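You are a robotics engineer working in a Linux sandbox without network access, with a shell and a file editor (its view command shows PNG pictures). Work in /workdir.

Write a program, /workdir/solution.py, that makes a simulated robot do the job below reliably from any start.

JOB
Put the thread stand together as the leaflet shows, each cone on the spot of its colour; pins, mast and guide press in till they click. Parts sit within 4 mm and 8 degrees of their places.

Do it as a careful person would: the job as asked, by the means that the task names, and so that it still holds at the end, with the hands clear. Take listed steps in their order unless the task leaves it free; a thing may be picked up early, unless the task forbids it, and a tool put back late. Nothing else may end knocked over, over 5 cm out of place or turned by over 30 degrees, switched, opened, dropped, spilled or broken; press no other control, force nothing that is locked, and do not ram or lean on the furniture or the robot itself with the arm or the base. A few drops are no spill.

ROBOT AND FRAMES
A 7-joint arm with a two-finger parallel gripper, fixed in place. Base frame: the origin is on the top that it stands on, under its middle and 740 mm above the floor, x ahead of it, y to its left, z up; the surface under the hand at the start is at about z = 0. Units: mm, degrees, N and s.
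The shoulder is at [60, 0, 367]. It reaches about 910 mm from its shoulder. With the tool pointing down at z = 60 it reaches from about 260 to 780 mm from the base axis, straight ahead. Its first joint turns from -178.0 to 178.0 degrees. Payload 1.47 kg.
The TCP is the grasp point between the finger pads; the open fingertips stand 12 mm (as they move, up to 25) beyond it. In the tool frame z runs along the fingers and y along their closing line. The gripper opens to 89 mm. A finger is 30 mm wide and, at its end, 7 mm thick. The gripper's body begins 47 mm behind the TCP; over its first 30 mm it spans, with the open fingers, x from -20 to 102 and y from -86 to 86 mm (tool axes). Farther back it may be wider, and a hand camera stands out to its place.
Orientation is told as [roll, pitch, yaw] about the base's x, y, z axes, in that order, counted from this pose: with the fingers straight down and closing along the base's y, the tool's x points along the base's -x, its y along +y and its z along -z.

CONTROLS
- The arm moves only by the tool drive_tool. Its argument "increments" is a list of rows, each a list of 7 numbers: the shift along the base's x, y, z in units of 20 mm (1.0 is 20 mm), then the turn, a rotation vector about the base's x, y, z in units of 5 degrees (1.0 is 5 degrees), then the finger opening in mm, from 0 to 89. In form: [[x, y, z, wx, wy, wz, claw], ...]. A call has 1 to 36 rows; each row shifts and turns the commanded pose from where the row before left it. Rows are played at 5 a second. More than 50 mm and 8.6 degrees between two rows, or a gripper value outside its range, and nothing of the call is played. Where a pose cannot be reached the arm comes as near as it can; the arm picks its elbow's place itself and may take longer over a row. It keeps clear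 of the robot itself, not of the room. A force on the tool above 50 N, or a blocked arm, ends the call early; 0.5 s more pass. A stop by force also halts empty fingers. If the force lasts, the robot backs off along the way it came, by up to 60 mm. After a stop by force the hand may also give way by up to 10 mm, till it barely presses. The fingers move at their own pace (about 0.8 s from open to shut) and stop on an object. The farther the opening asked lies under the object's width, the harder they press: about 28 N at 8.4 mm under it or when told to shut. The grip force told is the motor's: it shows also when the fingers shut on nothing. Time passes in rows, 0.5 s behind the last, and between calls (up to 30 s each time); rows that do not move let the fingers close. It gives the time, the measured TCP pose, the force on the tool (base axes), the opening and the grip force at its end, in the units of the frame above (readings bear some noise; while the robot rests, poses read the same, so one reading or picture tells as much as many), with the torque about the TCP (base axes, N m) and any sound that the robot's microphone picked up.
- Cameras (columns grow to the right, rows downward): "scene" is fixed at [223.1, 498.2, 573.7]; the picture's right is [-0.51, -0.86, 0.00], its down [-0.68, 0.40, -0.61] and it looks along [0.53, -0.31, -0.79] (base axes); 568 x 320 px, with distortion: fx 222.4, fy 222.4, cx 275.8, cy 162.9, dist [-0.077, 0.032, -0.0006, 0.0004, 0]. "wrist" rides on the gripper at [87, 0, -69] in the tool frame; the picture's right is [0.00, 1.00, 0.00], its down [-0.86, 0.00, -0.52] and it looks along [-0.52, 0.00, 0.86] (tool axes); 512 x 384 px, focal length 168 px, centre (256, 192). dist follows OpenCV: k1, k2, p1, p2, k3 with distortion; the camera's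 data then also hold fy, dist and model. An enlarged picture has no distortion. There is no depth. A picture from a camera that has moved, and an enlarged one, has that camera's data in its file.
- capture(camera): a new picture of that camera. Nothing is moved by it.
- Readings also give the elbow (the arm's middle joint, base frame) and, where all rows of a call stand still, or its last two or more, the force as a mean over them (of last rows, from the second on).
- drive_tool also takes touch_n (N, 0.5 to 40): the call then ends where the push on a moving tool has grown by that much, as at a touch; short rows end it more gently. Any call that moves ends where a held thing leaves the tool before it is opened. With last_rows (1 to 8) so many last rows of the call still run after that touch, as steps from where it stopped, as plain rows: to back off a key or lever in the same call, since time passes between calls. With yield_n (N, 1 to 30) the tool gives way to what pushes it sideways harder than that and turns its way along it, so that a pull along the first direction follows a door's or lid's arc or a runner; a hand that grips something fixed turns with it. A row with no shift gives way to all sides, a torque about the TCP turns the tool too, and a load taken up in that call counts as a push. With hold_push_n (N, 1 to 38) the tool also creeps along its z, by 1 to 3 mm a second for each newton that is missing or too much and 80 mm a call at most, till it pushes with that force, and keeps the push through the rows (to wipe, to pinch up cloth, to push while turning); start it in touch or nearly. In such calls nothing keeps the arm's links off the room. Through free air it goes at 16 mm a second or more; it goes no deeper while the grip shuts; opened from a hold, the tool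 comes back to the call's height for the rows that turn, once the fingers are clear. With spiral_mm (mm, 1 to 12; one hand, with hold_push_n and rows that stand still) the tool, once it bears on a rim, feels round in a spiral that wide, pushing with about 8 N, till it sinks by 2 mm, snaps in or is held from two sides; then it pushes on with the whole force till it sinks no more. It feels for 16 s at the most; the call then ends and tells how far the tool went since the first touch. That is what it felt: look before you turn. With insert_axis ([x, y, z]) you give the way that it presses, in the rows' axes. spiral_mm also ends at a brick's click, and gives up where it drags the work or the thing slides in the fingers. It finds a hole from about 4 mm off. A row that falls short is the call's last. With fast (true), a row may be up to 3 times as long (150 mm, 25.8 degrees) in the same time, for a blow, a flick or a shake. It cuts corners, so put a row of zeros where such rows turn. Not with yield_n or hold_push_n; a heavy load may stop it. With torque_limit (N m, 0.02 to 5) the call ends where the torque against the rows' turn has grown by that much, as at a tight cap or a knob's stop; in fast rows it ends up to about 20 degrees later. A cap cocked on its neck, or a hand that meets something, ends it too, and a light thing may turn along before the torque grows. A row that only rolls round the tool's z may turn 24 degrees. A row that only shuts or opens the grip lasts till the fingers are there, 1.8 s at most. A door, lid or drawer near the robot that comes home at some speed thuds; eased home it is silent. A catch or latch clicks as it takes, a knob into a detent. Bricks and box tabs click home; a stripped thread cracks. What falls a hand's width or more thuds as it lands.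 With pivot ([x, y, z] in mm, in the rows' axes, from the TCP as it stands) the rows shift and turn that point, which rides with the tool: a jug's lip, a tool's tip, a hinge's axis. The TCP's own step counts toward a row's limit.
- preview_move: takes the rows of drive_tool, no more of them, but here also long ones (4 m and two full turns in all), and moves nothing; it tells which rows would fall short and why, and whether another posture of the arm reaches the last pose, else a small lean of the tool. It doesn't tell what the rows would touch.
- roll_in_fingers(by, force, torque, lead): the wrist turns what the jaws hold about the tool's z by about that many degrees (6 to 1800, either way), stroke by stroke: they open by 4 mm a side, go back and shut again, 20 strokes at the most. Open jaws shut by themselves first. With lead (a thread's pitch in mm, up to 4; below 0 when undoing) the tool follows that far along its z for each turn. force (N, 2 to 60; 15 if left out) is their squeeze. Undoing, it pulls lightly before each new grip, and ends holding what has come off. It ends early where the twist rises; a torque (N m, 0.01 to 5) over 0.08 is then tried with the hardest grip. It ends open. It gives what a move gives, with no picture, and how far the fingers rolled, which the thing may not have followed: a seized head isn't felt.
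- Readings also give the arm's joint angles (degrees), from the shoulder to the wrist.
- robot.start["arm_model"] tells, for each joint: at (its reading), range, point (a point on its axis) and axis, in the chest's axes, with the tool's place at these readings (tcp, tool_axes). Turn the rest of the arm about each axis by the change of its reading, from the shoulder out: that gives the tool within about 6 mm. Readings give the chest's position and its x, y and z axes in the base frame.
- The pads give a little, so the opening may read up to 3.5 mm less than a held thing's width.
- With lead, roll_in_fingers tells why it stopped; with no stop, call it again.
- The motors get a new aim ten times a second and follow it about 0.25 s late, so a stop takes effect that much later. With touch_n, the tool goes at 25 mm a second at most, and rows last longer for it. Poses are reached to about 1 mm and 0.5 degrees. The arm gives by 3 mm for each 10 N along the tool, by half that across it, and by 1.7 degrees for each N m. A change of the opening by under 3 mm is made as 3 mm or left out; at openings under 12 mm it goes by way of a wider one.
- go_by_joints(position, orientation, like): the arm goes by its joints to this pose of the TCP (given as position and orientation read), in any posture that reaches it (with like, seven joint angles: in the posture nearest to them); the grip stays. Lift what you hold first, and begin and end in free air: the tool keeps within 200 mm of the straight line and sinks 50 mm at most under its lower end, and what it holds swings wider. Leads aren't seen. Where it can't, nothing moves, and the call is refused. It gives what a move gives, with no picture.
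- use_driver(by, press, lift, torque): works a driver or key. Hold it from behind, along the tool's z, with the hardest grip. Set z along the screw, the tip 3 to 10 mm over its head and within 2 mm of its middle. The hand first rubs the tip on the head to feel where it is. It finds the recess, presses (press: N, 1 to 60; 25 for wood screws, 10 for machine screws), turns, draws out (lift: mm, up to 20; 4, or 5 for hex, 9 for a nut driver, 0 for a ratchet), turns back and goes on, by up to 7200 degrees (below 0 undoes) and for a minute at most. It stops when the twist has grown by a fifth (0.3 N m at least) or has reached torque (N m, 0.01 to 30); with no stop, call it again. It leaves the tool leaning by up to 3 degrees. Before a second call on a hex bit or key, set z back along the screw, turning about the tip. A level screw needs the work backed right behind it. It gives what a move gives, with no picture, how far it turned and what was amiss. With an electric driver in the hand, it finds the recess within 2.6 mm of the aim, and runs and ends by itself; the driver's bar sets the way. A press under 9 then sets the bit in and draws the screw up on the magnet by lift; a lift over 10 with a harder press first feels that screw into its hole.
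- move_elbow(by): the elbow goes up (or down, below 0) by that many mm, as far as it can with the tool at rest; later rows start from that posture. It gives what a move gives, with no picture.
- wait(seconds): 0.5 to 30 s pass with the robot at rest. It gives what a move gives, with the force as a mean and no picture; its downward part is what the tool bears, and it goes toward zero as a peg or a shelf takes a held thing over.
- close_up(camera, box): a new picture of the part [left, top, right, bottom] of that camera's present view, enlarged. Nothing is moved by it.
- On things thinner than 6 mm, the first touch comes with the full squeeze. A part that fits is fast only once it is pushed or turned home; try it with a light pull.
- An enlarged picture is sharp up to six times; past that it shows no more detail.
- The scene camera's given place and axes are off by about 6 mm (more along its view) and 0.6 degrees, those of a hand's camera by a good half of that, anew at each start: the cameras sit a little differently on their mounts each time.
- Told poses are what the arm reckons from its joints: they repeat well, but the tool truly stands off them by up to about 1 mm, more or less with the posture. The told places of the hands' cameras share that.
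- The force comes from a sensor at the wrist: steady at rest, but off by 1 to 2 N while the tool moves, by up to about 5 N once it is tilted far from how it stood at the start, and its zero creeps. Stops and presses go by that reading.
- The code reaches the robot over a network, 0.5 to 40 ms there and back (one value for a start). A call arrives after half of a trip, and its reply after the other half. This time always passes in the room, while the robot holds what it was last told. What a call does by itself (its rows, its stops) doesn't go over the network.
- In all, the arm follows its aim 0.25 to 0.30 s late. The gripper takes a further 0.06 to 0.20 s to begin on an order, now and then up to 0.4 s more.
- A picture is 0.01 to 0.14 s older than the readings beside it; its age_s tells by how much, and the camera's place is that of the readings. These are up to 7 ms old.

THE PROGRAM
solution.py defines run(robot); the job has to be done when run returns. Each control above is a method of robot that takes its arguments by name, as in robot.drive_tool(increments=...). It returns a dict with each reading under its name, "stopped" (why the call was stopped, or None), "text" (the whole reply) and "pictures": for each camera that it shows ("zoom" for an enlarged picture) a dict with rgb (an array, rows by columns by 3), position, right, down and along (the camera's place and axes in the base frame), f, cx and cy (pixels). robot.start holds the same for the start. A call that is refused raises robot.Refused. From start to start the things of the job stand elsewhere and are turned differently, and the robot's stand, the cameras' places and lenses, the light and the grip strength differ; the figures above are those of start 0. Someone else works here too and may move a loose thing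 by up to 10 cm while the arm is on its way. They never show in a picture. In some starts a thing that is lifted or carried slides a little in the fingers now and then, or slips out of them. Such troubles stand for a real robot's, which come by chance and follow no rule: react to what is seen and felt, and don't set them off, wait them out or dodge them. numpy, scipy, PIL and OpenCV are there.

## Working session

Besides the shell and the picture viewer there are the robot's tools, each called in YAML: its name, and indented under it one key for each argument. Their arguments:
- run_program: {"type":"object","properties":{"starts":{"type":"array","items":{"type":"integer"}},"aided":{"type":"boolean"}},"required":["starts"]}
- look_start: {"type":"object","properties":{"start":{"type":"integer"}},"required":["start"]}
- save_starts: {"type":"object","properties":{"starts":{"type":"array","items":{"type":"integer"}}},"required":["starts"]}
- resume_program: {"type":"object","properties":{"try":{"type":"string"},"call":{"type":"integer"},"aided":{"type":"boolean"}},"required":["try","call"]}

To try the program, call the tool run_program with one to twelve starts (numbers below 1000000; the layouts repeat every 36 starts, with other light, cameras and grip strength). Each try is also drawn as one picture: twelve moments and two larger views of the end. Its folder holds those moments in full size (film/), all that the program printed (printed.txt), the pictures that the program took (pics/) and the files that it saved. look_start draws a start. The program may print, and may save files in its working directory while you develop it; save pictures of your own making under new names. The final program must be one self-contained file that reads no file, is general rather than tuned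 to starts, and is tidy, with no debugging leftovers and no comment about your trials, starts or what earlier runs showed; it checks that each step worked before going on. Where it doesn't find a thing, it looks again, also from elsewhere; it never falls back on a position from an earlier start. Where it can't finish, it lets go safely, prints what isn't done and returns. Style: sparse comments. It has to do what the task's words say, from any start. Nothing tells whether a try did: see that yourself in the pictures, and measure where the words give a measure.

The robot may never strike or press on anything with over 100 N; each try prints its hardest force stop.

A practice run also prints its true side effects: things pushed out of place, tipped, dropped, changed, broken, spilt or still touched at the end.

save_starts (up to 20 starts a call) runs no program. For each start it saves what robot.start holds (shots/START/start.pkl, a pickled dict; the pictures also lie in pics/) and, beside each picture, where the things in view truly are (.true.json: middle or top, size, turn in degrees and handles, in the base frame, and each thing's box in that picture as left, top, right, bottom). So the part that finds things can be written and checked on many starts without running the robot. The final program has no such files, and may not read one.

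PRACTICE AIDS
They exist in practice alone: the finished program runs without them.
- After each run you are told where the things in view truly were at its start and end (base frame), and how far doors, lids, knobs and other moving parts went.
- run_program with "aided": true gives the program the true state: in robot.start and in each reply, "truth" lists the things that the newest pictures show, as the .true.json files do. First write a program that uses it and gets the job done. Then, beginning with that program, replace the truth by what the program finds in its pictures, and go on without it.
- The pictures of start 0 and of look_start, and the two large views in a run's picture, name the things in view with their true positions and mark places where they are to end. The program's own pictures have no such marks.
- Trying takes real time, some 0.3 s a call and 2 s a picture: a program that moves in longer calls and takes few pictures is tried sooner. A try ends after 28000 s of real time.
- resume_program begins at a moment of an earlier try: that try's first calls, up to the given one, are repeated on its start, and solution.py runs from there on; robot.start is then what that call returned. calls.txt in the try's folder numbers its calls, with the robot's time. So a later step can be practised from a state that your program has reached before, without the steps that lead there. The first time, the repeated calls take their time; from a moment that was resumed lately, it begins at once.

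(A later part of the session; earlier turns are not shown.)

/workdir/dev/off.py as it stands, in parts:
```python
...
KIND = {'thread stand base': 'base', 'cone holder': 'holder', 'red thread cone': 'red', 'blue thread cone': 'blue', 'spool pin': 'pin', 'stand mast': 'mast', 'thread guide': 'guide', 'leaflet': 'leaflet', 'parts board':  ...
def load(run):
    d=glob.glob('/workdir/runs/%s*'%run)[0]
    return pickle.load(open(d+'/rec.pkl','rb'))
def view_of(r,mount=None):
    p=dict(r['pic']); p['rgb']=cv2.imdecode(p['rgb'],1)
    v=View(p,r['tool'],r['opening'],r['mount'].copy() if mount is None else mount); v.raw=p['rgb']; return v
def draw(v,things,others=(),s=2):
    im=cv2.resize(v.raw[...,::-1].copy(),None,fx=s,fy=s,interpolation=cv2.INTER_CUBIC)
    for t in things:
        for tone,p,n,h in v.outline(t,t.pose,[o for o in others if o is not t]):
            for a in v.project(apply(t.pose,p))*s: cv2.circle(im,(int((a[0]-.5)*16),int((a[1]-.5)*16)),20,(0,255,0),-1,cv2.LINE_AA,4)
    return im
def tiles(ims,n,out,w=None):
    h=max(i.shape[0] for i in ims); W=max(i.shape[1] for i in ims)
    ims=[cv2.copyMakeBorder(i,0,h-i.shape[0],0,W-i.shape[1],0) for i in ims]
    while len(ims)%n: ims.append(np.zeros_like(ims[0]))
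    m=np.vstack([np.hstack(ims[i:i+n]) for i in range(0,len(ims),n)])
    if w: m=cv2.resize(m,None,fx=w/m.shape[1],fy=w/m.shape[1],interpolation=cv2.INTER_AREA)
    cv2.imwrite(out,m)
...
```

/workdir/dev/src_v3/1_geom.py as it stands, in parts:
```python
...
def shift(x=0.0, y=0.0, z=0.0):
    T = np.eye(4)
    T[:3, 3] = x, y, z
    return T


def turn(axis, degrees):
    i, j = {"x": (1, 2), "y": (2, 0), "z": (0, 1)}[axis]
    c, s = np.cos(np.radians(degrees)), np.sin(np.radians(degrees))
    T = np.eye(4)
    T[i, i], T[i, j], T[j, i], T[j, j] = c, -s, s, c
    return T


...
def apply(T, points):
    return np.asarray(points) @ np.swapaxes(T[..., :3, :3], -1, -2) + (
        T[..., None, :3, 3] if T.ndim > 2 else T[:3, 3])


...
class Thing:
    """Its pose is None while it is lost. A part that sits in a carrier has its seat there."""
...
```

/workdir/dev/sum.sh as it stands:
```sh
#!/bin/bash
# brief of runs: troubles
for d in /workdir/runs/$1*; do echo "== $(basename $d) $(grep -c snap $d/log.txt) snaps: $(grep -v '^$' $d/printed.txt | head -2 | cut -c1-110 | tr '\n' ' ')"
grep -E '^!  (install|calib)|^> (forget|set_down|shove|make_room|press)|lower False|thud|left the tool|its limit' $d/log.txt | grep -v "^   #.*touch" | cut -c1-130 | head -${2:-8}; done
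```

run_program:
  starts: [1,5,12]
  aided: true

```text
start 1: the program ran to its end; ended at 1295 s after 1149 calls; force stops 0; side effects: none; picture: runs/021_start1/film.png
truly, at the start (base frame, mm): thread stand base middle [513.0, -9.0, 11.0], turned -70.0 degrees; cone holder middle [254.0, 91.0, 23.0], turned 111.0 degrees; red thread cone middle [331.0, -158.0, 50.0], turned 37.0 degrees; cone holder middle [182.0, 298.0, 23.0], turned -1.0 degrees; blue thread cone middle [774.0, -109.0, 50.0], turned 56.0 degrees; spool pin middle [283.0, 201.0, 57.0], turned -40.0 degrees; spool pin middle [329.0, 162.0, 57.0], turned -40.0 degrees; stand mast middle [375.0, 124.0, 111.0], turned -40.0 degrees; thread guide middle [665.0, -242.0, 11.0], turned 117.0 degrees
truly, at the end (base frame, mm): thread stand base middle [513.0, -9.0, 11.0], turned -70.0 degrees; cone holder middle [492.0, 51.0, 44.0], turned 66.0 degrees; red thread cone middle [494.0, 50.0, 76.0], turned 66.0 degrees; cone holder middle [182.0, 298.0, 23.0], turned -1.0 degrees; blue thread cone middle [774.0, -109.0, 50.0], turned 56.0 degrees; spool pin middle [329.0, 162.0, 57.0], turned -40.0 degrees; stand mast middle [513.0, -9.0, 110.0], turned 110.0 degrees; thread guide middle [513.0, -9.0, 206.0], turned 110.0 degrees; leaflet middle [634.0, 171.0, 133.0], turned -45.0 degrees; parts board middle [329.0, 162.0, 11.0], turned -40.0 degrees
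pin ok; mast ok; holder ok; red ok; guide ok;

start 5: the program ran to its end; ended at 1562 s after 1329 calls; force stops 0; side effects: none; picture: runs/021_start5/film.png
truly, at the start (base frame, mm): thread stand base middle [459.0, 8.0, 11.0], turned -113.0 degrees; cone holder middle [246.0, 103.0, 23.0], turned 76.0 degrees; red thread cone middle [592.0, -133.0, 50.0], turned -84.0 degrees; cone holder middle [344.0, 136.0, 23.0], turned -136.0 degrees; blue thread cone middle [758.0, -27.0, 50.0], turned 15.0 degrees; spool pin middle [289.0, 316.0, 57.0], turned -45.0 degrees; spool pin middle [331.0, 273.0, 57.0], turned -45.0 degrees; stand mast middle [373.0, 231.0, 111.0], turned -45.0 degrees; thread guide middle [417.0, -216.0, 11.0], turned 108.0 degrees; leaflet middle [570.0, 285.0, 133.0], turned -44.0 degrees; parts board middle [331.0, 273.0, 11.0], turned -45.0 degrees
truly, at the end (base frame, mm): thread stand base middle [459.0, 8.0, 11.0], turned -113.0 degrees; cone holder middle [246.0, 103.0, 23.0], turned 76.0 degrees; red thread cone middle [484.0, 66.0, 76.0], turned -119.0 degrees; cone holder middle [485.0, 67.0, 44.0], turned 131.0 degrees; blue thread cone middle [758.0, -27.0, 50.0], turned 15.0 degrees; spool pin middle [331.0, 273.0, 57.0], turned -45.0 degrees; stand mast middle [459.0, 8.0, 110.0], turned -113.0 degrees; thread guide middle [459.0, 8.0, 206.0], turned 67.0 degrees; leaflet middle [570.0, 285.0, 133.0], turned -44.0 degrees; parts board middle [331.0, 273.0, 11.0], turned -45.0 degrees
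pin ok; mast ok; holder ok; red ok; guide ok;

start 12: the program ran to its end; ended at 1599 s after 1376 calls; force stops 0; side effects: none; picture: runs/021_start12/film.png
truly, at the start (base frame, mm): thread stand base middle [442.0, -23.0, 11.0], turned -47.0 degrees; cone holder middle [337.0, -104.0, 23.0], turned 75.0 degrees; red thread cone middle [682.0, -174.0, 50.0], turned -59.0 degrees; cone holder middle [264.0, 71.0, 23.0], turned -78.0 degrees; blue thread cone middle [581.0, 8.0, 50.0], turned 119.0 degrees; spool pin middle [301.0, 254.0, 57.0], turned -61.0 degrees; spool pin middle [330.0, 202.0, 57.0], turned -61.0 degrees; stand mast middle [360.0, 149.0, 111.0], turned -61.0 degrees; thread guide middle [380.0, -262.0, 11.0], turned -52.0 degrees; leaflet middle [635.0, 169.0, 133.0], turned -45.0 degrees; parts board middle [330.0, 202.0, 11.0], turned -61.0 degrees
truly, at the end (base frame, mm): thread stand base middle [442.0, -23.0, 11.0], turned -47.0 degrees; cone holder middle [337.0, -104.0, 23.0], turned 75.0 degrees; red thread cone middle [398.0, 24.0, 76.0], turned -39.0 degrees; cone holder middle [398.0, 24.0, 44.0], turned 76.0 degrees; blue thread cone middle [581.0, 8.0, 50.0], turned 119.0 degrees; spool pin middle [330.0, 202.0, 57.0], turned -61.0 degrees; stand mast middle [442.0, -23.0, 110.0], turned -46.0 degrees; thread guide middle [442.0, -23.0, 206.0], turned -47.0 degrees; leaflet middle [635.0, 169.0, 133.0], turned -45.0 degrees; parts board middle [330.0, 202.0, 11.0], turned -61.0 degrees
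pin ok; mast ok; holder ok; red ok; guide ok;
```

```bash
cd /workdir; cp -r dev/src dev/src_v4; dev/sum.sh 021 40 | grep -v "^> forget" | cut -c1-110
```

```text
== 021_start1 3 snaps: pin ok; mast ok; holder ok; red ok; guide ok;  
> set_down call 102
   #104 drive 6 [282.8, 220.5, 220.7] F [0.0, -0.6, -0.6] w 0.0 21.9 stopped in row 4: the held thing left the
> press pin call 276
> set_down call 329
> shove mast call 375
!  install Lost mast
> set_down call 505
> set_down call 571
   #573 drive 14 [470.3, -219.0, 80.1] F [-0.3, -0.9, 0.5] w 0.0 20.2 stopped in row 9: the held thing left th
!  install Lost holder
> set_down call 630
!  install Setback the cone holder does not go on
> set_down call 744
> set_down call 891
   #897 drive 18 [426.2, -220.0, 53.3] F [-0.4, -0.5, 0.2] w 0.0 22.9 stopped in row 13: the held thing left t
!  install Lost guide
> set_down call 994
!  install Setback the thread guide does not go on
> press guide call 1107
== 021_start12 3 snaps: pin ok; mast ok; holder ok; red ok; guide ok;  
> set_down call 105
> shove pin call 153
!  install Lost pin
> set_down call 758
> press mast call 866
> set_down call 918
> set_down call 921
!  install Setback the arm did not get through
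> set_down call 923
!  install Setback the cone holder does not go on
!  install Lost holder
> set_down call 1072
> set_down call 1198
> set_down call 1260
!  install Setback the thread guide does not go on
== 021_start5 3 snaps: pin ok; mast ok; holder ok; red ok; guide ok;  
> set_down call 104
> set_down call 276
> shove mast call 326
!  install Lost mast
> press mast call 436
> set_down call 487
> set_down call 552
!  install Setback the cone holder does not go on
> set_down call 658
> set_down call 782
> set_down call 862
!  install Setback the thread guide does not go on
!  install Lost guide
> set_down call 969
   #972 drive 26 [420.5, -270.6, 257.6] F [-0.6, 0.6, 0.5] w 0.0 22.6 heard: thud stopped in row 22: the held 
!  install Lost guide
> set_down call 1023
!  install Setback the thread guide does not go on
> set_down call 1086
!  install Setback the thread guide does not go on
> set_down call 1145
!  install Setback the thread guide does not go on
> set_down call 1214
!  install Setback the thread guide does not go on
```

View /workdir/runs/021_start1/film.png

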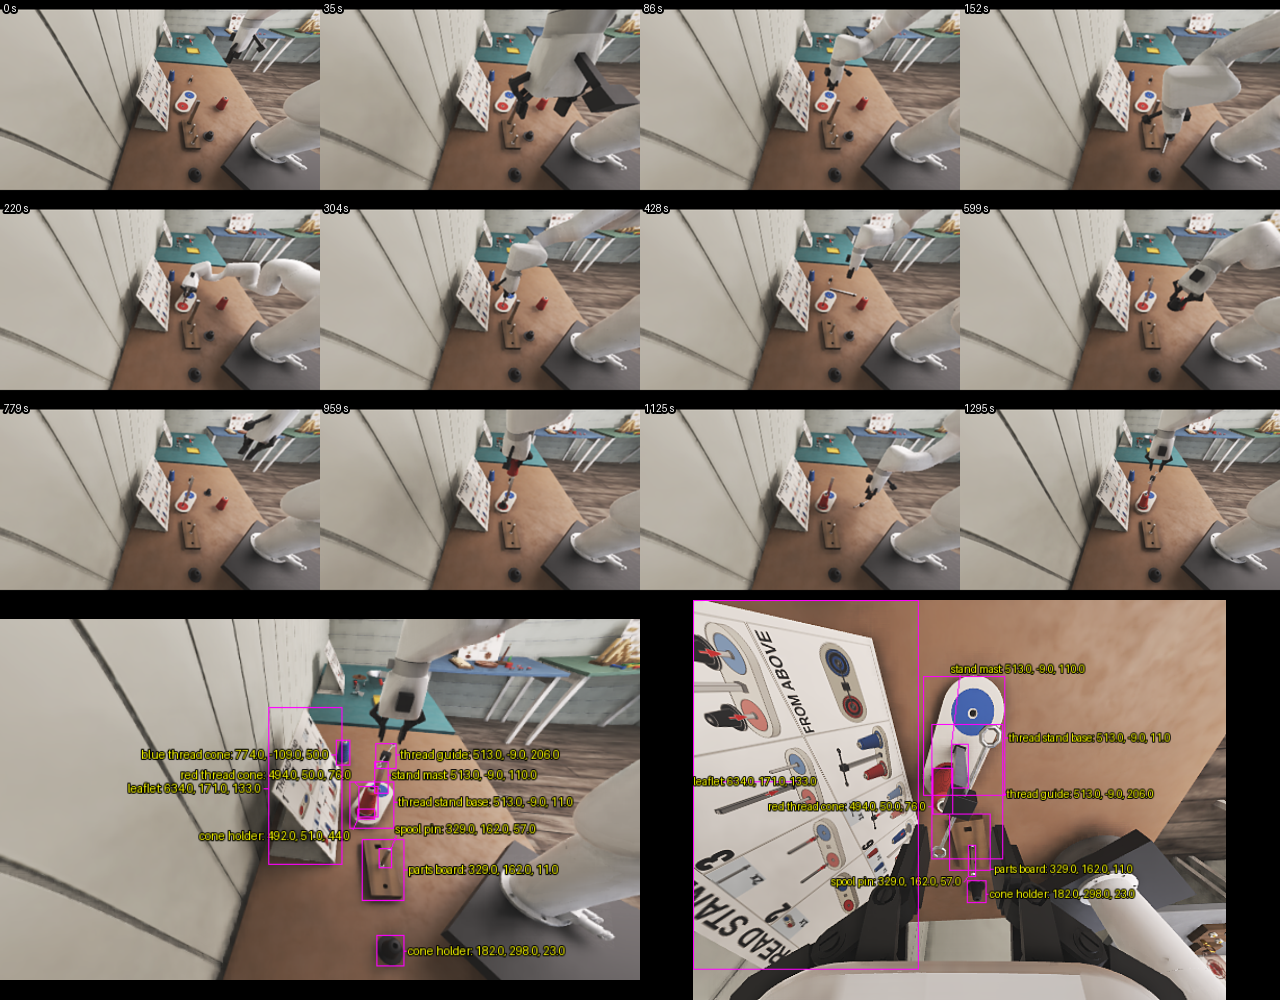

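```bash
cd /workdir && export OMP_NUM_THREADS=1; cat > dev/fin.py <<'EOF'
import sys; sys.path.insert(0,'/workdir/dev')
from off import *
for d in sorted(sum([glob.glob('/workdir/runs/%s*'%p) for p in sys.argv[1:]],[])):
    try: rec=pickle.load(open(d+'/rec.pkl','rb'))
    except Exception: continue
    last={}
    for r in rec:
        for t in r['truth']:
            k=KIND.get(t['name'])
            if k=='base': base=t
    out=[]
    B=shift(*base['centre'][:2])@turn('z',base['yaw'])
    for k in ('holder','red','blue'):
        for x in (64,-64):
            seat=apply(B,(x,0,0)); c=None
            for r in rec:
                for t in r['truth']:
                    if KIND.get(t['name'])==k and np.hypot(*(np.array(t['centre'])-seat)[:2])<10 and t['centre'][2]<80: c=t
            if c: out.append('%s %.1f z%.0f t%.0f'%(k[0],np.hypot(*(np.array(c['centre'])-seat)[:2]),c['centre'][2],c['tilt']))
    print(os.path.basename(d),' | '.join(out))
EOF
python3 dev/fin.py 015 016 017 018 019 021
```

```text
015_start15 
015_start16 h 1.3 z44 t0 | h 0.1 z44 t0 | r 0.1 z76 t0 | b 1.0 z76 t0
015_start17 h 0.4 z44 t0 | h 1.4 z44 t0 | r 1.1 z76 t0 | b 0.4 z76 t0
015_start18 h 0.5 z44 t0 | h 1.3 z44 t0 | r 0.5 z76 t0 | b 1.9 z76 t0
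015_start20 h 1.2 z44 t0 | h 0.4 z44 t0 | r 1.6 z76 t0 | b 0.4 z76 t0
015_start21 h 0.3 z44 t0 | h 0.8 z44 t0 | r 2.8 z76 t0 | b 0.3 z76 t0
015_start22 h 0.6 z44 t0 | h 0.8 z44 t0 | r 0.8 z76 t0 | b 0.6 z76 t0
016_start15 h 1.5 z44 t0 | h 1.0 z44 t0 | r 1.0 z76 t0 | b 2.3 z76 t0
016_start26 
016_start28 h 0.8 z44 t0 | h 1.2 z44 t0 | r 1.5 z76 t0 | b 0.3 z76 t0
016_start30 h 0.8 z44 t0 | h 0.6 z44 t0 | r 0.6 z76 t0 | b 0.6 z76 t0
017_start23 h 0.7 z44 t0 | h 0.3 z44 t0 | r 1.0 z76 t0 | b 0.7 z76 t0
017_start24 
017_start25 h 0.8 z44 t0 | h 0.4 z44 t0 | r 0.4 z76 t0 | b 2.4 z76 t0
017_start26 
017_start27 
017_start29 h 0.3 z44 t0 | h 0.3 z44 t0 | r 0.3 z76 t0 | b 0.3 z76 t0
018_start19 h 1.3 z44 t0 | h 0.5 z44 t0 | r 1.5 z76 t0 | b 2.3 z76 t0
018_start24 h 1.1 z44 t0 | h 1.2 z44 t0 | r 1.2 z76 t0 | b 0.2 z76 t0
018_start26 h 0.6 z44 t0 | h 1.3 z44 t0 | r 0.6 z76 t0 | b 0.5 z76 t0
018_start27 h 0.3 z44 t0 | h 1.2 z44 t0 | r 1.5 z76 t0 | b 0.8 z76 t0
018_start31 h 0.6 z44 t0 | h 0.5 z44 t0 | r 1.2 z76 t0 | b 1.0 z76 t0
018_start32 h 0.5 z44 t0 | h 1.2 z44 t0 | r 1.8 z76 t0 | b 1.2 z76 t0
019_start1 h 2.9 z44 t0 | r 0.9 z76 t0
019_start12 h 0.9 z44 t0 | r 1.4 z76 t0
019_start2 h 1.6 z44 t0 | r 1.1 z76 t0
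019_start5 h 0.1 z44 t0 | r 0.1 z76 t0
021_start1 h 0.9 z44 t0 | r 3.1 z76 t0
021_start12 h 0.4 z44 t0 | r 0.4 z76 t0
021_start5 h 1.0 z44 t0 | r 0.9 z76 t0
```

```bash
cd /workdir && awk '/> shove pin call 153/{p=1} /> set_down call 758/{p=0} p' runs/021_start12/log.txt | grep -E '^(>|<|!| fit)' | grep -v "n[2-9] " | cut -c1-165 | head -70
```

```text
> shove pin call 153
!  take Lost pin
!  install Lost pin
> forget pin call 163
> survey 340 380 90 call 163
> identify pin call 186
> examine pin call 186
> install pin call 200
> take pin call 200
> plan pin call 201
< plan 60 0 80 23.4 True
 fit v75 n1 pin seen 0.67 at [501.0, -236.3, 6.6] tilt 92 moved [-0.2, 0.5, 0.0] [-0.0, 0.0, -0.1] err [0.0, -0.3, 0.6] tilt 91 dyaw 
> put call 222
> feel_held call 222
> push 45 4 call 223
< push 34.89999999999999
 fit v78 n1 base seen 0.25 at [441.2, -23.0, 21.2] tilt 0 moved [-0.9, 0.8, 0.0] [0.0, 0.0, 0.0] err [-0.8, 0.0, 10.2] tilt 0 dyaw 0.4
 fit v79 n1 pin seen 0.43 at [398.2, 23.0, 93.3] tilt 2 moved [1.5, -2.0, 0.2] [-1.7, -1.4, -0.0] err [0.2, -1.0, 0.3] tilt 0 dyaw 
 fit v80 n1 base seen 0.30 at [441.5, -23.3, 21.2] tilt 0 moved [-0.6, 0.5, 0.0] [0.0, 0.0, 0.0] err [-0.5, -0.3, 10.2] tilt 0 dyaw 0.4
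 fit v81 n1 pin seen 0.52 at [397.9, 23.3, 77.6] tilt 2 moved [-0.2, 0.2, 0.4] [0.0, -0.0, -0.0] err [-0.1, 0.3, 0.6] tilt 2 dyaw 
> lower pin 8.7 call 277
> push 10.750932519686852 9 call 277
< push 11.0
> push 10.43369170101833 25 call 296
< push 5.700000000000003
< lower True
< put True
> release call 308
> inspect pin call 310
 fit v82 n1 base seen 1.00 at [441.5, -22.9, 21.2] tilt 0 moved [-0.6, 0.9, 0.0] [0.0, 0.0, 0.3] err [-0.5, 0.1, 10.2] tilt 0 dyaw 0.7
 fit v83 n1 pin seen 0.68 at [398.0, 22.3, 56.1] tilt 2 moved [0.1, -0.0, -0.1] [1.3, 0.8, -0.0] err [-1.0, 0.3, 0.1] tilt 2 dyaw 
> take mast None call 314
> plan mast call 315
< plan 155 180 -90 16.9 True
 fit v85 n1 mast seen 0.15 at [360.5, 148.7, 110.5] tilt 0 moved [-0.1, 1.0, 0.0] [0.0, 0.0, 2.4] err [0.5, -0.3, -0.5] tilt 0 dyaw 2.7
!  take Lost mast
> forget mast call 328
> forget board call 328
> survey 340 380 90 call 328
> identify board call 352
> identify mast call 352
> examine mast call 352
 fit v99 n1 mast seen 0.19 at [451.6, 30.2, 29.0] tilt 90 moved [3.0, 7.1, -1.1] [0.1, -0.6, -5.2] err [91.6, -118.8, -82.0] tilt 0 dyaw 68.1
 fit v99 n1 mast seen 0.13 at [454.4, 30.2, 29.3] tilt 90 moved [4.6, 5.9, 0.1] [0.1, 0.0, -4.2] err [94.4, -118.8, -81.7] tilt 0 dyaw -72.8
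 fit v99 n1 mast seen 0.06 at [445.5, 34.6, 39.8] tilt 110 moved [-1.5, -2.7, 0.5] [0.5, 0.0, 0.9] err [85.5, -114.4, -71.2] tilt 0 dyaw 14.9
 fit v99 n1 mast seen 0.14 at [448.3, 34.4, 40.4] tilt 113 moved [1.1, -5.5, 5.3] [1.5, 2.7, 2.6] err [88.3, -114.6, -70.6] tilt 0 dyaw -72.4
> take mast None call 366
> plan mast call 366
< plan 155 180 -90 16.9 True
 fit v103 n1 mast seen 0.25 at [359.9, 149.7, 110.6] tilt 0 moved [-0.0, 0.6, 0.0] [-0.0, -0.0, 2.0] err [-0.1, 0.7, -0.4] tilt 0 dyaw 2.3
!  take Lost mast
> forget mast call 378
> survey 340 380 90 call 378
> identify mast call 403
> survey 340 380 90 call 403
> identify mast call 448
> survey 470 340 90 call 448
> identify mast call 508
> examine mast call 508
 fit v173 n1 mast seen 0.11 at [456.8, 23.6, 29.6] tilt 91 moved [4.7, -0.4, 2.1] [1.1, 0.4, -2.4] err [96.8, -125.4, -81.4] tilt 0 dyaw -10.8
 fit v173 n1 mast seen 0.19 at [455.7, 27.5, 29.4] tilt 90 moved [2.8, 2.8, 0.1] [-0.0, 0.1, -1.8] err [95.7, -121.5, -81.6] tilt 0 dyaw -74.3
 fit v173 n1 mast seen 0.03 at [445.5, 34.2, 39.7] tilt 110 moved [-1.4, -2.8, 0.3] [0.5, -0.0, 0.7] err [85.5, -114.8, -71.3] tilt 0 dyaw 14.7
 fit v173 n1 mast seen 0.07 at [448.9, 34.1, 39.9] tilt 113 moved [2.5, -4.7, 4.6] [3.7, 0.3, 0.4] err [88.9, -114.9, -71.1] tilt 0 dyaw -74.7
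> take mast None call 522
> plan mast call 522
< plan 155 180 -90 16.9 True
 fit v177 n1 mast seen 0.28 at [360.3, 149.0, 110.5] tilt 0 moved [0.3, 0.2, -0.0] [0.0, 0.0, 1.0] err [0.3, -0.0, -0.5] tilt 0 dyaw 1.8
!  take Lost mast
> forget mast call 533
> survey 340 380 90 call 533
```

```bash
cd /workdir && awk '/> take mast None call 366/{p=1} /> forget mast call 378/{p=0} p' runs/021_start12/log.txt | cut -c1-175; echo; grep -n "lower red" runs/021_start1/log.txt; awk '/> lower red/{p=1} /> take guide/{p=0} p' runs/021_start1/log.txt | cut -c1-165 | head -50; grep -B12 "> lower red" runs/021_start1/log.txt | cut -c1-170
```

```text
> take mast None call 366
> plan mast call 366
< plan 155 180 -90 16.9 True
   #369 drive 35 [320.3, 220.7, 278.9] F [-0.5, 1.0, -0.2] w 35.7 0.0 
   #370 go_by 0 [320.3, 220.4, 278.5] F [-0.8, 1.2, 0.1] w 35.7 0.1 
 aud v102 n1 red seen 0.66 at [682.8, -176.1, 50.0] tilt 0 moved [1.2, 0.8, 0.0] [0.0, 0.0, -0.0] err [0.8, -2.1, 0.0] tilt 0 dyaw 
   #373 drive 4 [320.4, 221.2, 164.5] F [-0.5, 1.0, 0.3] w 35.7 0.2 
 fit v103 n1 mast seen 0.25 at [359.9, 149.7, 110.6] tilt 0 moved [-0.0, 0.6, 0.0] [-0.0, -0.0, 2.0] err [-0.1, 0.7, -0.4] tilt 0 dyaw 2.3
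   #376 drive 7 [335.7, 192.9, 164.2] F [-0.7, 1.0, 0.1] w 35.7 0.2 
 aud v104 n1 mast seen 0.00 at [359.7, 148.9, 110.6] tilt 0 moved [-0.2, -0.2, 0.0] [-0.0, -0.0, 0.0] err [-0.3, -0.1, -0.4] tilt 0 dyaw 0.3
!  take Lost mast

868:> lower red 25.8 call 823
> lower red 25.8 call 823
> push 11.652083279984012 9 call 823
   #825 drive [0.0, 0.0, -1.4] [490.2, 58.3, 187.1] F [-0.2, -0.3, -0.8] w 42.6 24.3 
   #826 drive [-0.1, 0.1, -1.4] [489.0, 59.2, 185.7] F [-0.2, -0.3, -0.8] w 42.6 24.1 
   #827 drive [0.7, -0.6, -1.4] [489.9, 58.1, 184.6] F [-0.1, -0.2, -1.0] w 42.6 24.4 
   #828 drive [0.1, 0.2, -1.4] [490.0, 58.2, 183.1] F [-0.3, -0.2, -0.9] w 42.6 24.8 
   #829 drive [0.0, 0.1, -1.4] [489.9, 58.4, 181.6] F [-0.2, -0.4, -0.7] w 42.6 24.7 
   #830 drive [0.1, 0.0, -1.4] [489.9, 58.0, 180.0] F [0.0, -0.2, -0.8] w 42.6 24.3 
   #831 drive [0.1, 0.3, -1.4] [490.0, 58.2, 178.8] F [-0.2, -0.3, -1.0] w 42.6 23.7 
   #832 drive [0.0, 0.1, -1.4] [490.7, 59.0, 177.4] F [-0.2, -0.2, -0.9] w 42.6 24.0 
   #833 drive [-0.5, -0.4, -1.4] [489.9, 58.4, 175.8] F [-0.1, -0.2, -0.6] w 42.6 24.4 
< push 13.099999999999994
   #834 drive 22 [490.3, 58.4, 151.9] F [-0.1, -0.2, -0.7] w 42.6 24.8 stopped in row 11: the force on the tool changed by as much as was ask
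> push 8 12 call 834
   #836 drive [0.0, 0.0, -1.4] [490.4, 58.5, 151.6] F [-0.6, -0.5, 2.3] w 42.6 24.6 
   #837 drive [-0.8, -0.4, -0.4] [489.1, 58.1, 151.5] F [-0.3, -0.3, 3.0] w 42.6 24.7 
   #838 drive [0.9, 0.3, -1.4] [489.3, 58.4, 148.5] F [-0.5, 0.2, 0.4] w 42.6 24.2 
   #839 drive [0.8, 0.1, -1.4] [490.8, 59.0, 147.1] F [-0.3, 0.1, -0.6] w 42.6 25.1 
   #840 drive [-0.3, -0.4, -1.4] [490.2, 58.3, 145.8] F [-0.1, 0.6, -0.3] w 42.6 24.4 
   #841 drive [0.1, 0.1, -1.4] [490.0, 58.3, 144.6] F [-0.6, 0.1, -1.0] w 42.6 25.1 
   #842 drive [0.3, 0.1, -1.4] [490.8, 58.1, 143.0] F [0.0, 0.1, -0.6] w 42.6 23.9 
< push 8.800000000000011
   #843 drive 11 [490.2, 58.8, 111.4] F [-0.7, 0.4, -0.2] w 42.6 24.4 stopped in row 11: the force on the tool changed by as much as was ask
> push 8 12 call 843
   #845 drive [0.0, 0.0, -1.4] [490.5, 58.9, 111.3] F [-2.0, 0.6, 2.2] w 42.6 24.4 
   #846 drive [0.4, -0.8, -0.4] [490.6, 58.9, 111.3] F [-3.5, 1.6, 5.2] w 42.6 24.5 
   #847 drive [-0.4, 0.0, -0.4] [490.6, 58.9, 111.3] F [-3.3, 1.8, 5.0] w 42.6 24.1 
   #848 drive [-0.6, 0.1, -0.4] [490.6, 58.9, 111.3] F [-3.1, 1.7, 5.0] w 42.6 24.2 
   #849 drive [0.0, 0.0, -1.4] [490.4, 59.6, 110.6] F [-3.5, 1.7, 8.5] w 42.6 24.6 
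   #850 drive [-0.8, 0.1, -0.4] [490.4, 59.7, 110.6] F [-3.4, 1.7, 8.4] w 42.6 24.2 
   #851 drive [0.0, -0.1, -1.0] [490.4, 59.7, 110.5] F [-3.7, 2.1, 9.2] w 42.6 24.7 
   #852 drive [-0.8, 0.3, -0.4] [490.0, 60.5, 110.3] F [-2.1, 2.9, 10.1] w 42.6 24.4 
   #853 drive [0.3, 0.9, -0.4] [490.0, 60.8, 110.2] F [-3.0, 1.3, 11.4] w 42.6 24.5 
   #854 drive [0.0, -0.2, -0.6] [490.1, 60.8, 110.2] F [-3.1, 1.4, 11.4] w 42.6 24.9 
   #855 drive [-0.1, -0.2, -0.6] [490.1, 60.7, 110.2] F [-4.2, 2.2, 14.2] w 42.6 24.3 
   #856 drive [1.6, 1.9, 6.1] [490.5, 60.2, 110.4] F [-1.0, 0.2, 0.6] w 42.6 24.4 
< push 1.2999999999999972
> push 9.48884810172505 5 call 856
   #858 drive [0.0, 0.0, -1.2] [490.3, 60.4, 110.3] F [-1.4, -0.3, 2.9] w 42.6 24.5 
   #859 drive [-0.9, -0.1, -0.4] [490.2, 60.5, 110.2] F [-1.3, 0.3, 4.8] w 42.6 24.0 
   #860 drive [-0.7, 0.5, -0.4] [490.1, 60.5, 110.2] F [0.5, -0.2, 4.0] w 42.6 24.7 
   #861 drive [0.4, 0.0, -0.4] [490.1, 60.5, 110.2] F [0.4, -0.5, 3.9] w 42.6 24.3 
   #862 drive [0.6, -0.2, -0.4] [490.5, 60.7, 110.2] F [-3.2, -1.1, 8.2] w 42.6 24.5 
   #863 drive [0.8, 0.3, 2.6] [490.5, 60.6, 110.4] F [-0.5, -0.6, 0.6] w 42.6 24.7 
< push 0.20000000000000284
 fit v208 n1 red seen 0.42 at [492.9, 53.9, 76.4] tilt 0 moved [-0.0, -0.0, -3.9] [0.2, -0.0, 0.0] err [-1.1, 3.9, 0.4] tilt 0 dyaw 
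 fit v208 n1 red seen 0.44 at [492.9, 53.2, 76.5] tilt 1 moved [-0.1, -1.7, 11.3] [-0.9, -0.0, -0.0] err [-1.1, 3.2, 0.5] tilt 0 dyaw 
 fit v208 n1 red seen 0.44 at [492.7, 54.9, 64.8] tilt 1 moved [-0.6, 1.5, 14.6] [0.8, 0.3, 0.0] err [-1.3, 4.9, -11.2] tilt 0 dyaw 
< lower True
< put True
   #813 drive 4 [489.6, 59.4, 223.9] F [-0.5, -0.4, -0.6] w 42.6 24.2 
> put call 813
 fit v204 n1 base seen 0.98 at [514.4, -8.0, 21.2] tilt 0 moved [0.5, -0.4, 0.0] [0.0, 0.0, -0.0] err [1.4, 1.0, 10.2] tilt 0 dyaw 0.1
 fit v205 n1 red seen 0.39 at [491.5, 51.8, 189.6] tilt 2 moved [-0.9, -1.6, -4.4] [-1.2, 0.7, 0.0] err [-2.5, 5.8, -1.4] tilt 8 dyaw 
 fit v205 n1 red seen 0.40 at [491.5, 51.4, 189.6] tilt 2 moved [-0.7, -2.1, 10.6] [-1.5, 0.6, 0.0] err [-2.5, 5.4, -1.4] tilt 8 dyaw 
 fit v205 n1 red seen 0.22 at [491.9, 52.5, 174.9] tilt 0 moved [0.3, 0.5, 10.9] [0.2, -0.1, -0.0] err [-2.1, 6.5, -16.1] tilt 8 dyaw 
   #818 drive 9 [490.7, 59.2, 192.1] F [-0.2, -0.2, -1.0] w 42.6 24.1 
 fit v206 n1 base seen 0.96 at [514.2, -7.9, 21.2] tilt 0 moved [-0.2, 0.1, 0.0] [0.0, 0.0, 0.0] err [1.2, 1.1, 10.2] tilt 0 dyaw 0.1
 fit v207 n1 red seen 0.33 at [492.9, 51.9, 157.7] tilt 2 moved [-0.5, -1.6, -4.5] [-1.2, 0.3, 0.0] err [-2.1, 5.9, -1.3] tilt 8 dyaw 
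 fit v207 n1 red seen 0.37 at [494.0, 52.2, 157.7] tilt 1 moved [1.9, -0.6, 10.4] [-0.5, -1.0, 0.0] err [-1.0, 6.2, -1.3] tilt 8 dyaw 
 fit v207 n1 red seen 0.29 at [492.5, 52.1, 159.0] tilt 1 moved [-1.1, -0.5, 26.7] [-0.3, 0.7, -0.0] err [-2.5, 6.1, -0.0] tilt 8 dyaw 
   #823 drive [-1.0, -0.4, -3.4] [489.9, 58.3, 188.6] F [-0.2, -0.3, -1.0] w 42.6 23.9 
> lower red 25.8 call 823
```

```bash
cd /workdir && cat dev/t13.py dev/shw.py; grep -B30 "> put call 813" runs/021_start1/log.txt | cut -c1-150 | tail -22
```

```text
exec(open('/workdir/dev/off.py').read())
# multi-start in-hand fits on recorded views
import collections
S=collections.defaultdict(list)
for run in sys.argv[1:]:
  for d in sorted(glob.glob('/workdir/runs/%s*'%run)):
    if not os.path.exists(d+'/rec.pkl'): continue
    rec=pickle.load(open(d+'/rec.pkl','rb'))
    for vi,r in enumerate(rec):
        for c in r['calls'][:1]:
            sp=tuple(c['spread'])
            if sp[2]!=7: continue
            k=c['kind']
            if k in TAPERED: sp=sp[:3]+(0.8,)+sp[4:]
            views=[view_of(r)]; others=[Thing(a,b) for a,b in c['others']]
            fits=[match(Thing(k,c['start']@shift(z=-s)),views,sp,c['frame'],others) for s in (0,14,28)]
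            tr=[t for t in r['truth'] if KIND.get(t['name'])==k]
            if not tr: continue
            e=[min([Thing(k,p).middle-t['centre'] for t in tr],key=np.linalg.norm) for p,s in fits]
            i=int(np.argmax([s-0.05*j for j,(p,s) in enumerate(fits)]))
            good=[np.linalg.norm(x)<3.5 for x in e]
            S[k].append((fits[i][1],np.linalg.norm(e[i][:2]),abs(e[i][2]),max([s for (p,s),g in zip(fits,good) if not g],default=0)))
            if not good[i] or i: print(d[-11:],vi,k,'pick',i,' | '.join('%.2f %s'%(s,R(x,0)) for (p,s),x in zip(fits,e)))
for k,v in S.items():
    v=np.array(v); print(k,len(v),'seen',R(np.percentile(v[:,0],(0,10,50)),2),'xy max %.1f z max %.1f'%(v[:,1].max(),v[:,2].max()),'false seen',R(np.percentile(v[:,3],(50,90,100)),2))
exec(open('/workdir/dev/off.py').read())
# shw.py run:vid ... : recorded views with the start pose of their first fit
ims=[]
for a in sys.argv[1:]:
    run,ids=a.split(':'); rec=load(run)
    for i in map(int,ids.split(',')):
        v=view_of(rec[i]); c=rec[i]['calls']
        ims.append(draw(v,[Thing(c[0]['kind'],c[0]['pose'])] if c else [],[Thing(*o) for o in c[0]['others']] if c else (),1))
tiles(ims,min(4,len(ims)),'/workdir/dev/a.png',min(1600,520*len(ims)))
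< plan 68 180 -30 14.0 True
   #793 drive [0.0, -0.0, 30.0] [380.1, -180.9, 187.2] F [-0.3, -0.1, -0.1] w 71.4 0.1 
   #794 drive 36 [387.5, -270.3, 186.3] F [-0.5, -0.3, -0.6] w 71.4 0.0 
   #795 drive 4 [382.4, -277.9, 186.7] F [-0.1, -0.4, -0.6] w 71.4 0.1 
   #796 go_by 0 [382.5, -277.7, 186.9] F [-0.2, -0.3, -0.1] w 71.4 0.1 
 aud v200 n1 base seen 1.00 at [513.4, -7.8, 21.2] tilt 0 moved [-0.6, -0.2, 0.0] [0.0, 0.0, -0.1] err [0.4, 1.2, 10.2] tilt 0 dyaw -0.0
 aud v200 n1 red seen 0.55 at [379.4, -187.1, 26.7] tilt 100 moved [0.0, -0.8, 0.0] [-0.0, -0.0, -0.8] err [-0.6, -0.1, 3.7] tilt 96 dyaw 
 aud v200 n1 blue seen 0.91 at [773.2, -108.0, 50.0] tilt 0 moved [-0.8, 4.0, 0.0] [0.0, 0.0, 0.0] err [-0.8, 1.0, 0.0] tilt 0 dyaw 
 aud v200 n1 guide seen 0.94 at [665.3, -240.9, 11.0] tilt 0 moved [1.1, 3.9, 0.0] [0.0, 0.0, 0.5] err [0.3, 1.1, 0.0] tilt 0 dyaw -0.2
   #799 drive 4 [382.5, -279.4, 50.4] F [0.1, -0.5, 0.4] w 71.4 0.0 
 fit v201 n1 red seen 0.51 at [379.8, -185.0, 26.7] tilt 100 moved [1.0, 1.4, 0.0] [-0.0, 0.0, -1.5] err [-0.2, 2.0, 3.7] tilt 96 dyaw 
   #802 drive 7 [379.2, -246.5, 39.1] F [-0.6, -0.5, 0.1] w 71.4 0.0 
 aud v202 n1 red seen 0.44 at [379.3, -185.3, 26.7] tilt 100 moved [-0.9, -0.3, 0.0] [0.0, 0.0, 0.4] err [-0.7, 1.7, 3.7] tilt 96 dyaw 
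   #805 drive 7 [379.8, -216.0, 27.6] F [0.0, 0.0, 0.3] w 71.4 0.1 
   #806 drive 2 [379.8, -216.1, 27.7] F [-0.1, -0.1, 0.5] w 43.7 27.9 
   #807 drive 5 [379.5, -215.5, 48.1] F [-0.3, -0.4, -0.8] w 43.7 27.8 
   #809 drive 9 [379.7, -215.7, 343.9] F [-0.3, -0.4, -0.8] w 43.7 27.4 
   #810 drive 18 [489.4, 59.0, 343.6] F [-0.4, -0.6, -1.1] w 42.6 25.0 
 aud v203 n1 base seen 0.99 at [514.5, -8.0, 21.2] tilt 0 moved [0.6, -0.4, 0.0] [0.0, 0.0, -0.0] err [1.5, 1.0, 10.2] tilt 0 dyaw 0.1
 aud v203 n1 blue seen 0.67 at [775.8, -109.9, 50.0] tilt 0 moved [1.8, 2.2, 0.0] [0.0, 0.0, -0.0] err [1.8, -0.9, 0.0] tilt 0 dyaw 
   #813 drive 4 [489.6, 59.4, 223.9] F [-0.5, -0.4, -0.6] w 42.6 24.2 
> put call 813
```

```bash
cd /workdir && export OMP_NUM_THREADS=1; grep -E "fit v19[0-9] n[23] red" runs/021_start1/log.txt | cut -c1-170 | tail -22; python3 dev/shw.py 021_start1:197,198,201,205
```

```text
 fit v197 n3 red seen 0.17 at [380.9, -179.8, 23.4] tilt 96 moved [0.8, 1.6, 0.0] [-0.0, 0.0, 0.2] err [0.9, 7.2, 0.4] tilt 96 dyaw 
 fit v197 n3 red seen 0.55 at [380.0, -186.3, 24.9] tilt 100 moved [-3.1, 8.2, -15.3] [-9.5, -0.1, -1.0] err [0.0, 0.7, 1.9] tilt 96 dyaw 
 fit v197 n3 red seen 0.06 at [381.4, -172.4, 50.0] tilt 0 moved [-1.8, 3.0, 0.0] [0.0, 0.0, 0.0] err [1.4, 14.6, 27.0] tilt 96 dyaw 
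 fit v197 n3 red seen 0.16 at [381.1, -180.6, 23.4] tilt 96 moved [-8.3, -2.0, 0.0] [-0.0, -0.0, 4.2] err [1.1, 6.4, 0.4] tilt 96 dyaw 
 fit v197 n3 red seen 0.11 at [380.0, -157.1, 71.2] tilt 0 moved [-6.2, 12.3, 0.0] [0.0, 0.0, 0.0] err [0.0, 29.9, 48.2] tilt 96 dyaw 
 fit v197 n3 red seen 0.04 at [378.7, -204.0, 50.0] tilt 0 moved [-1.5, 10.5, 0.0] [0.0, 0.0, 0.0] err [-1.3, -17.0, 27.0] tilt 96 dyaw 
 fit v197 n3 red seen 0.07 at [357.4, -153.3, 23.4] tilt 96 moved [-2.3, -0.4, 0.0] [0.0, -0.0, 3.5] err [-22.6, 33.7, 0.4] tilt 96 dyaw 
 fit v197 n3 red seen 0.07 at [365.6, -233.3, 30.7] tilt 111 moved [-5.4, -3.4, -0.8] [0.6, -0.9, 1.5] err [-14.4, -46.3, 7.7] tilt 96 dyaw 
 fit v197 n3 red seen 0.10 at [349.7, -244.9, 23.4] tilt 96 moved [-3.7, -1.9, 0.0] [-0.0, -0.0, -1.7] err [-30.3, -57.9, 0.4] tilt 96 dyaw 
 fit v197 n3 red seen 0.07 at [349.2, -159.4, 33.1] tilt 81 moved [15.6, -5.5, -0.9] [-0.1, -0.6, 1.0] err [-30.8, 27.6, 10.1] tilt 96 dyaw 
```

View /workdir/dev/a.png

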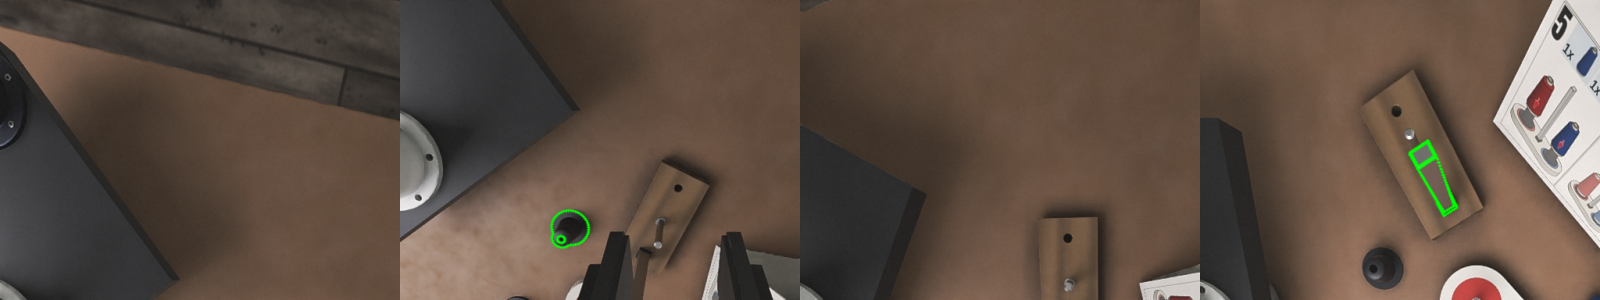

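```bash
cd /workdir && export OMP_NUM_THREADS=1; sed -i "s|d=glob.glob('/workdir/runs/%s\*'%run)\[0\]|d=sorted(glob.glob('/workdir/runs/%s*'%run))[0]|" dev/off.py; cat > dev/t14.py <<'EOF'
exec(open('/workdir/dev/off.py').read())
rec=load('021_start1'); c=rec[197]['calls']
ims=[]
for k in (0,1):
    for i in c[k]['views']:
        ims.append(draw(view_of(rec[i]),[Thing('red',c[k]['pose'])],(),1))
    if k==0: ims.append(draw(view_of(rec[205]),[Thing('red',rec[205]['calls'][0]['pose'])],(),1))
    else: ims.append(draw(view_of(rec[202]),[Thing('red',rec[202]['calls'][0]['pose'])],(),1))
tiles(ims,4,'/workdir/dev/a.png',1800)
print([t for t in rec[197]['truth'] if 'red' in t['name']])
EOF
python3 dev/t14.py
```

```text
[{'name': 'red thread cone', 'centre': [380.0, -187.0, 23.0], 'size': [55.0, 55.0, 100.0], 'yaw': -6.0, 'tilt': 96, 'foot_top_z': [-20.0, 67.0]}]
```

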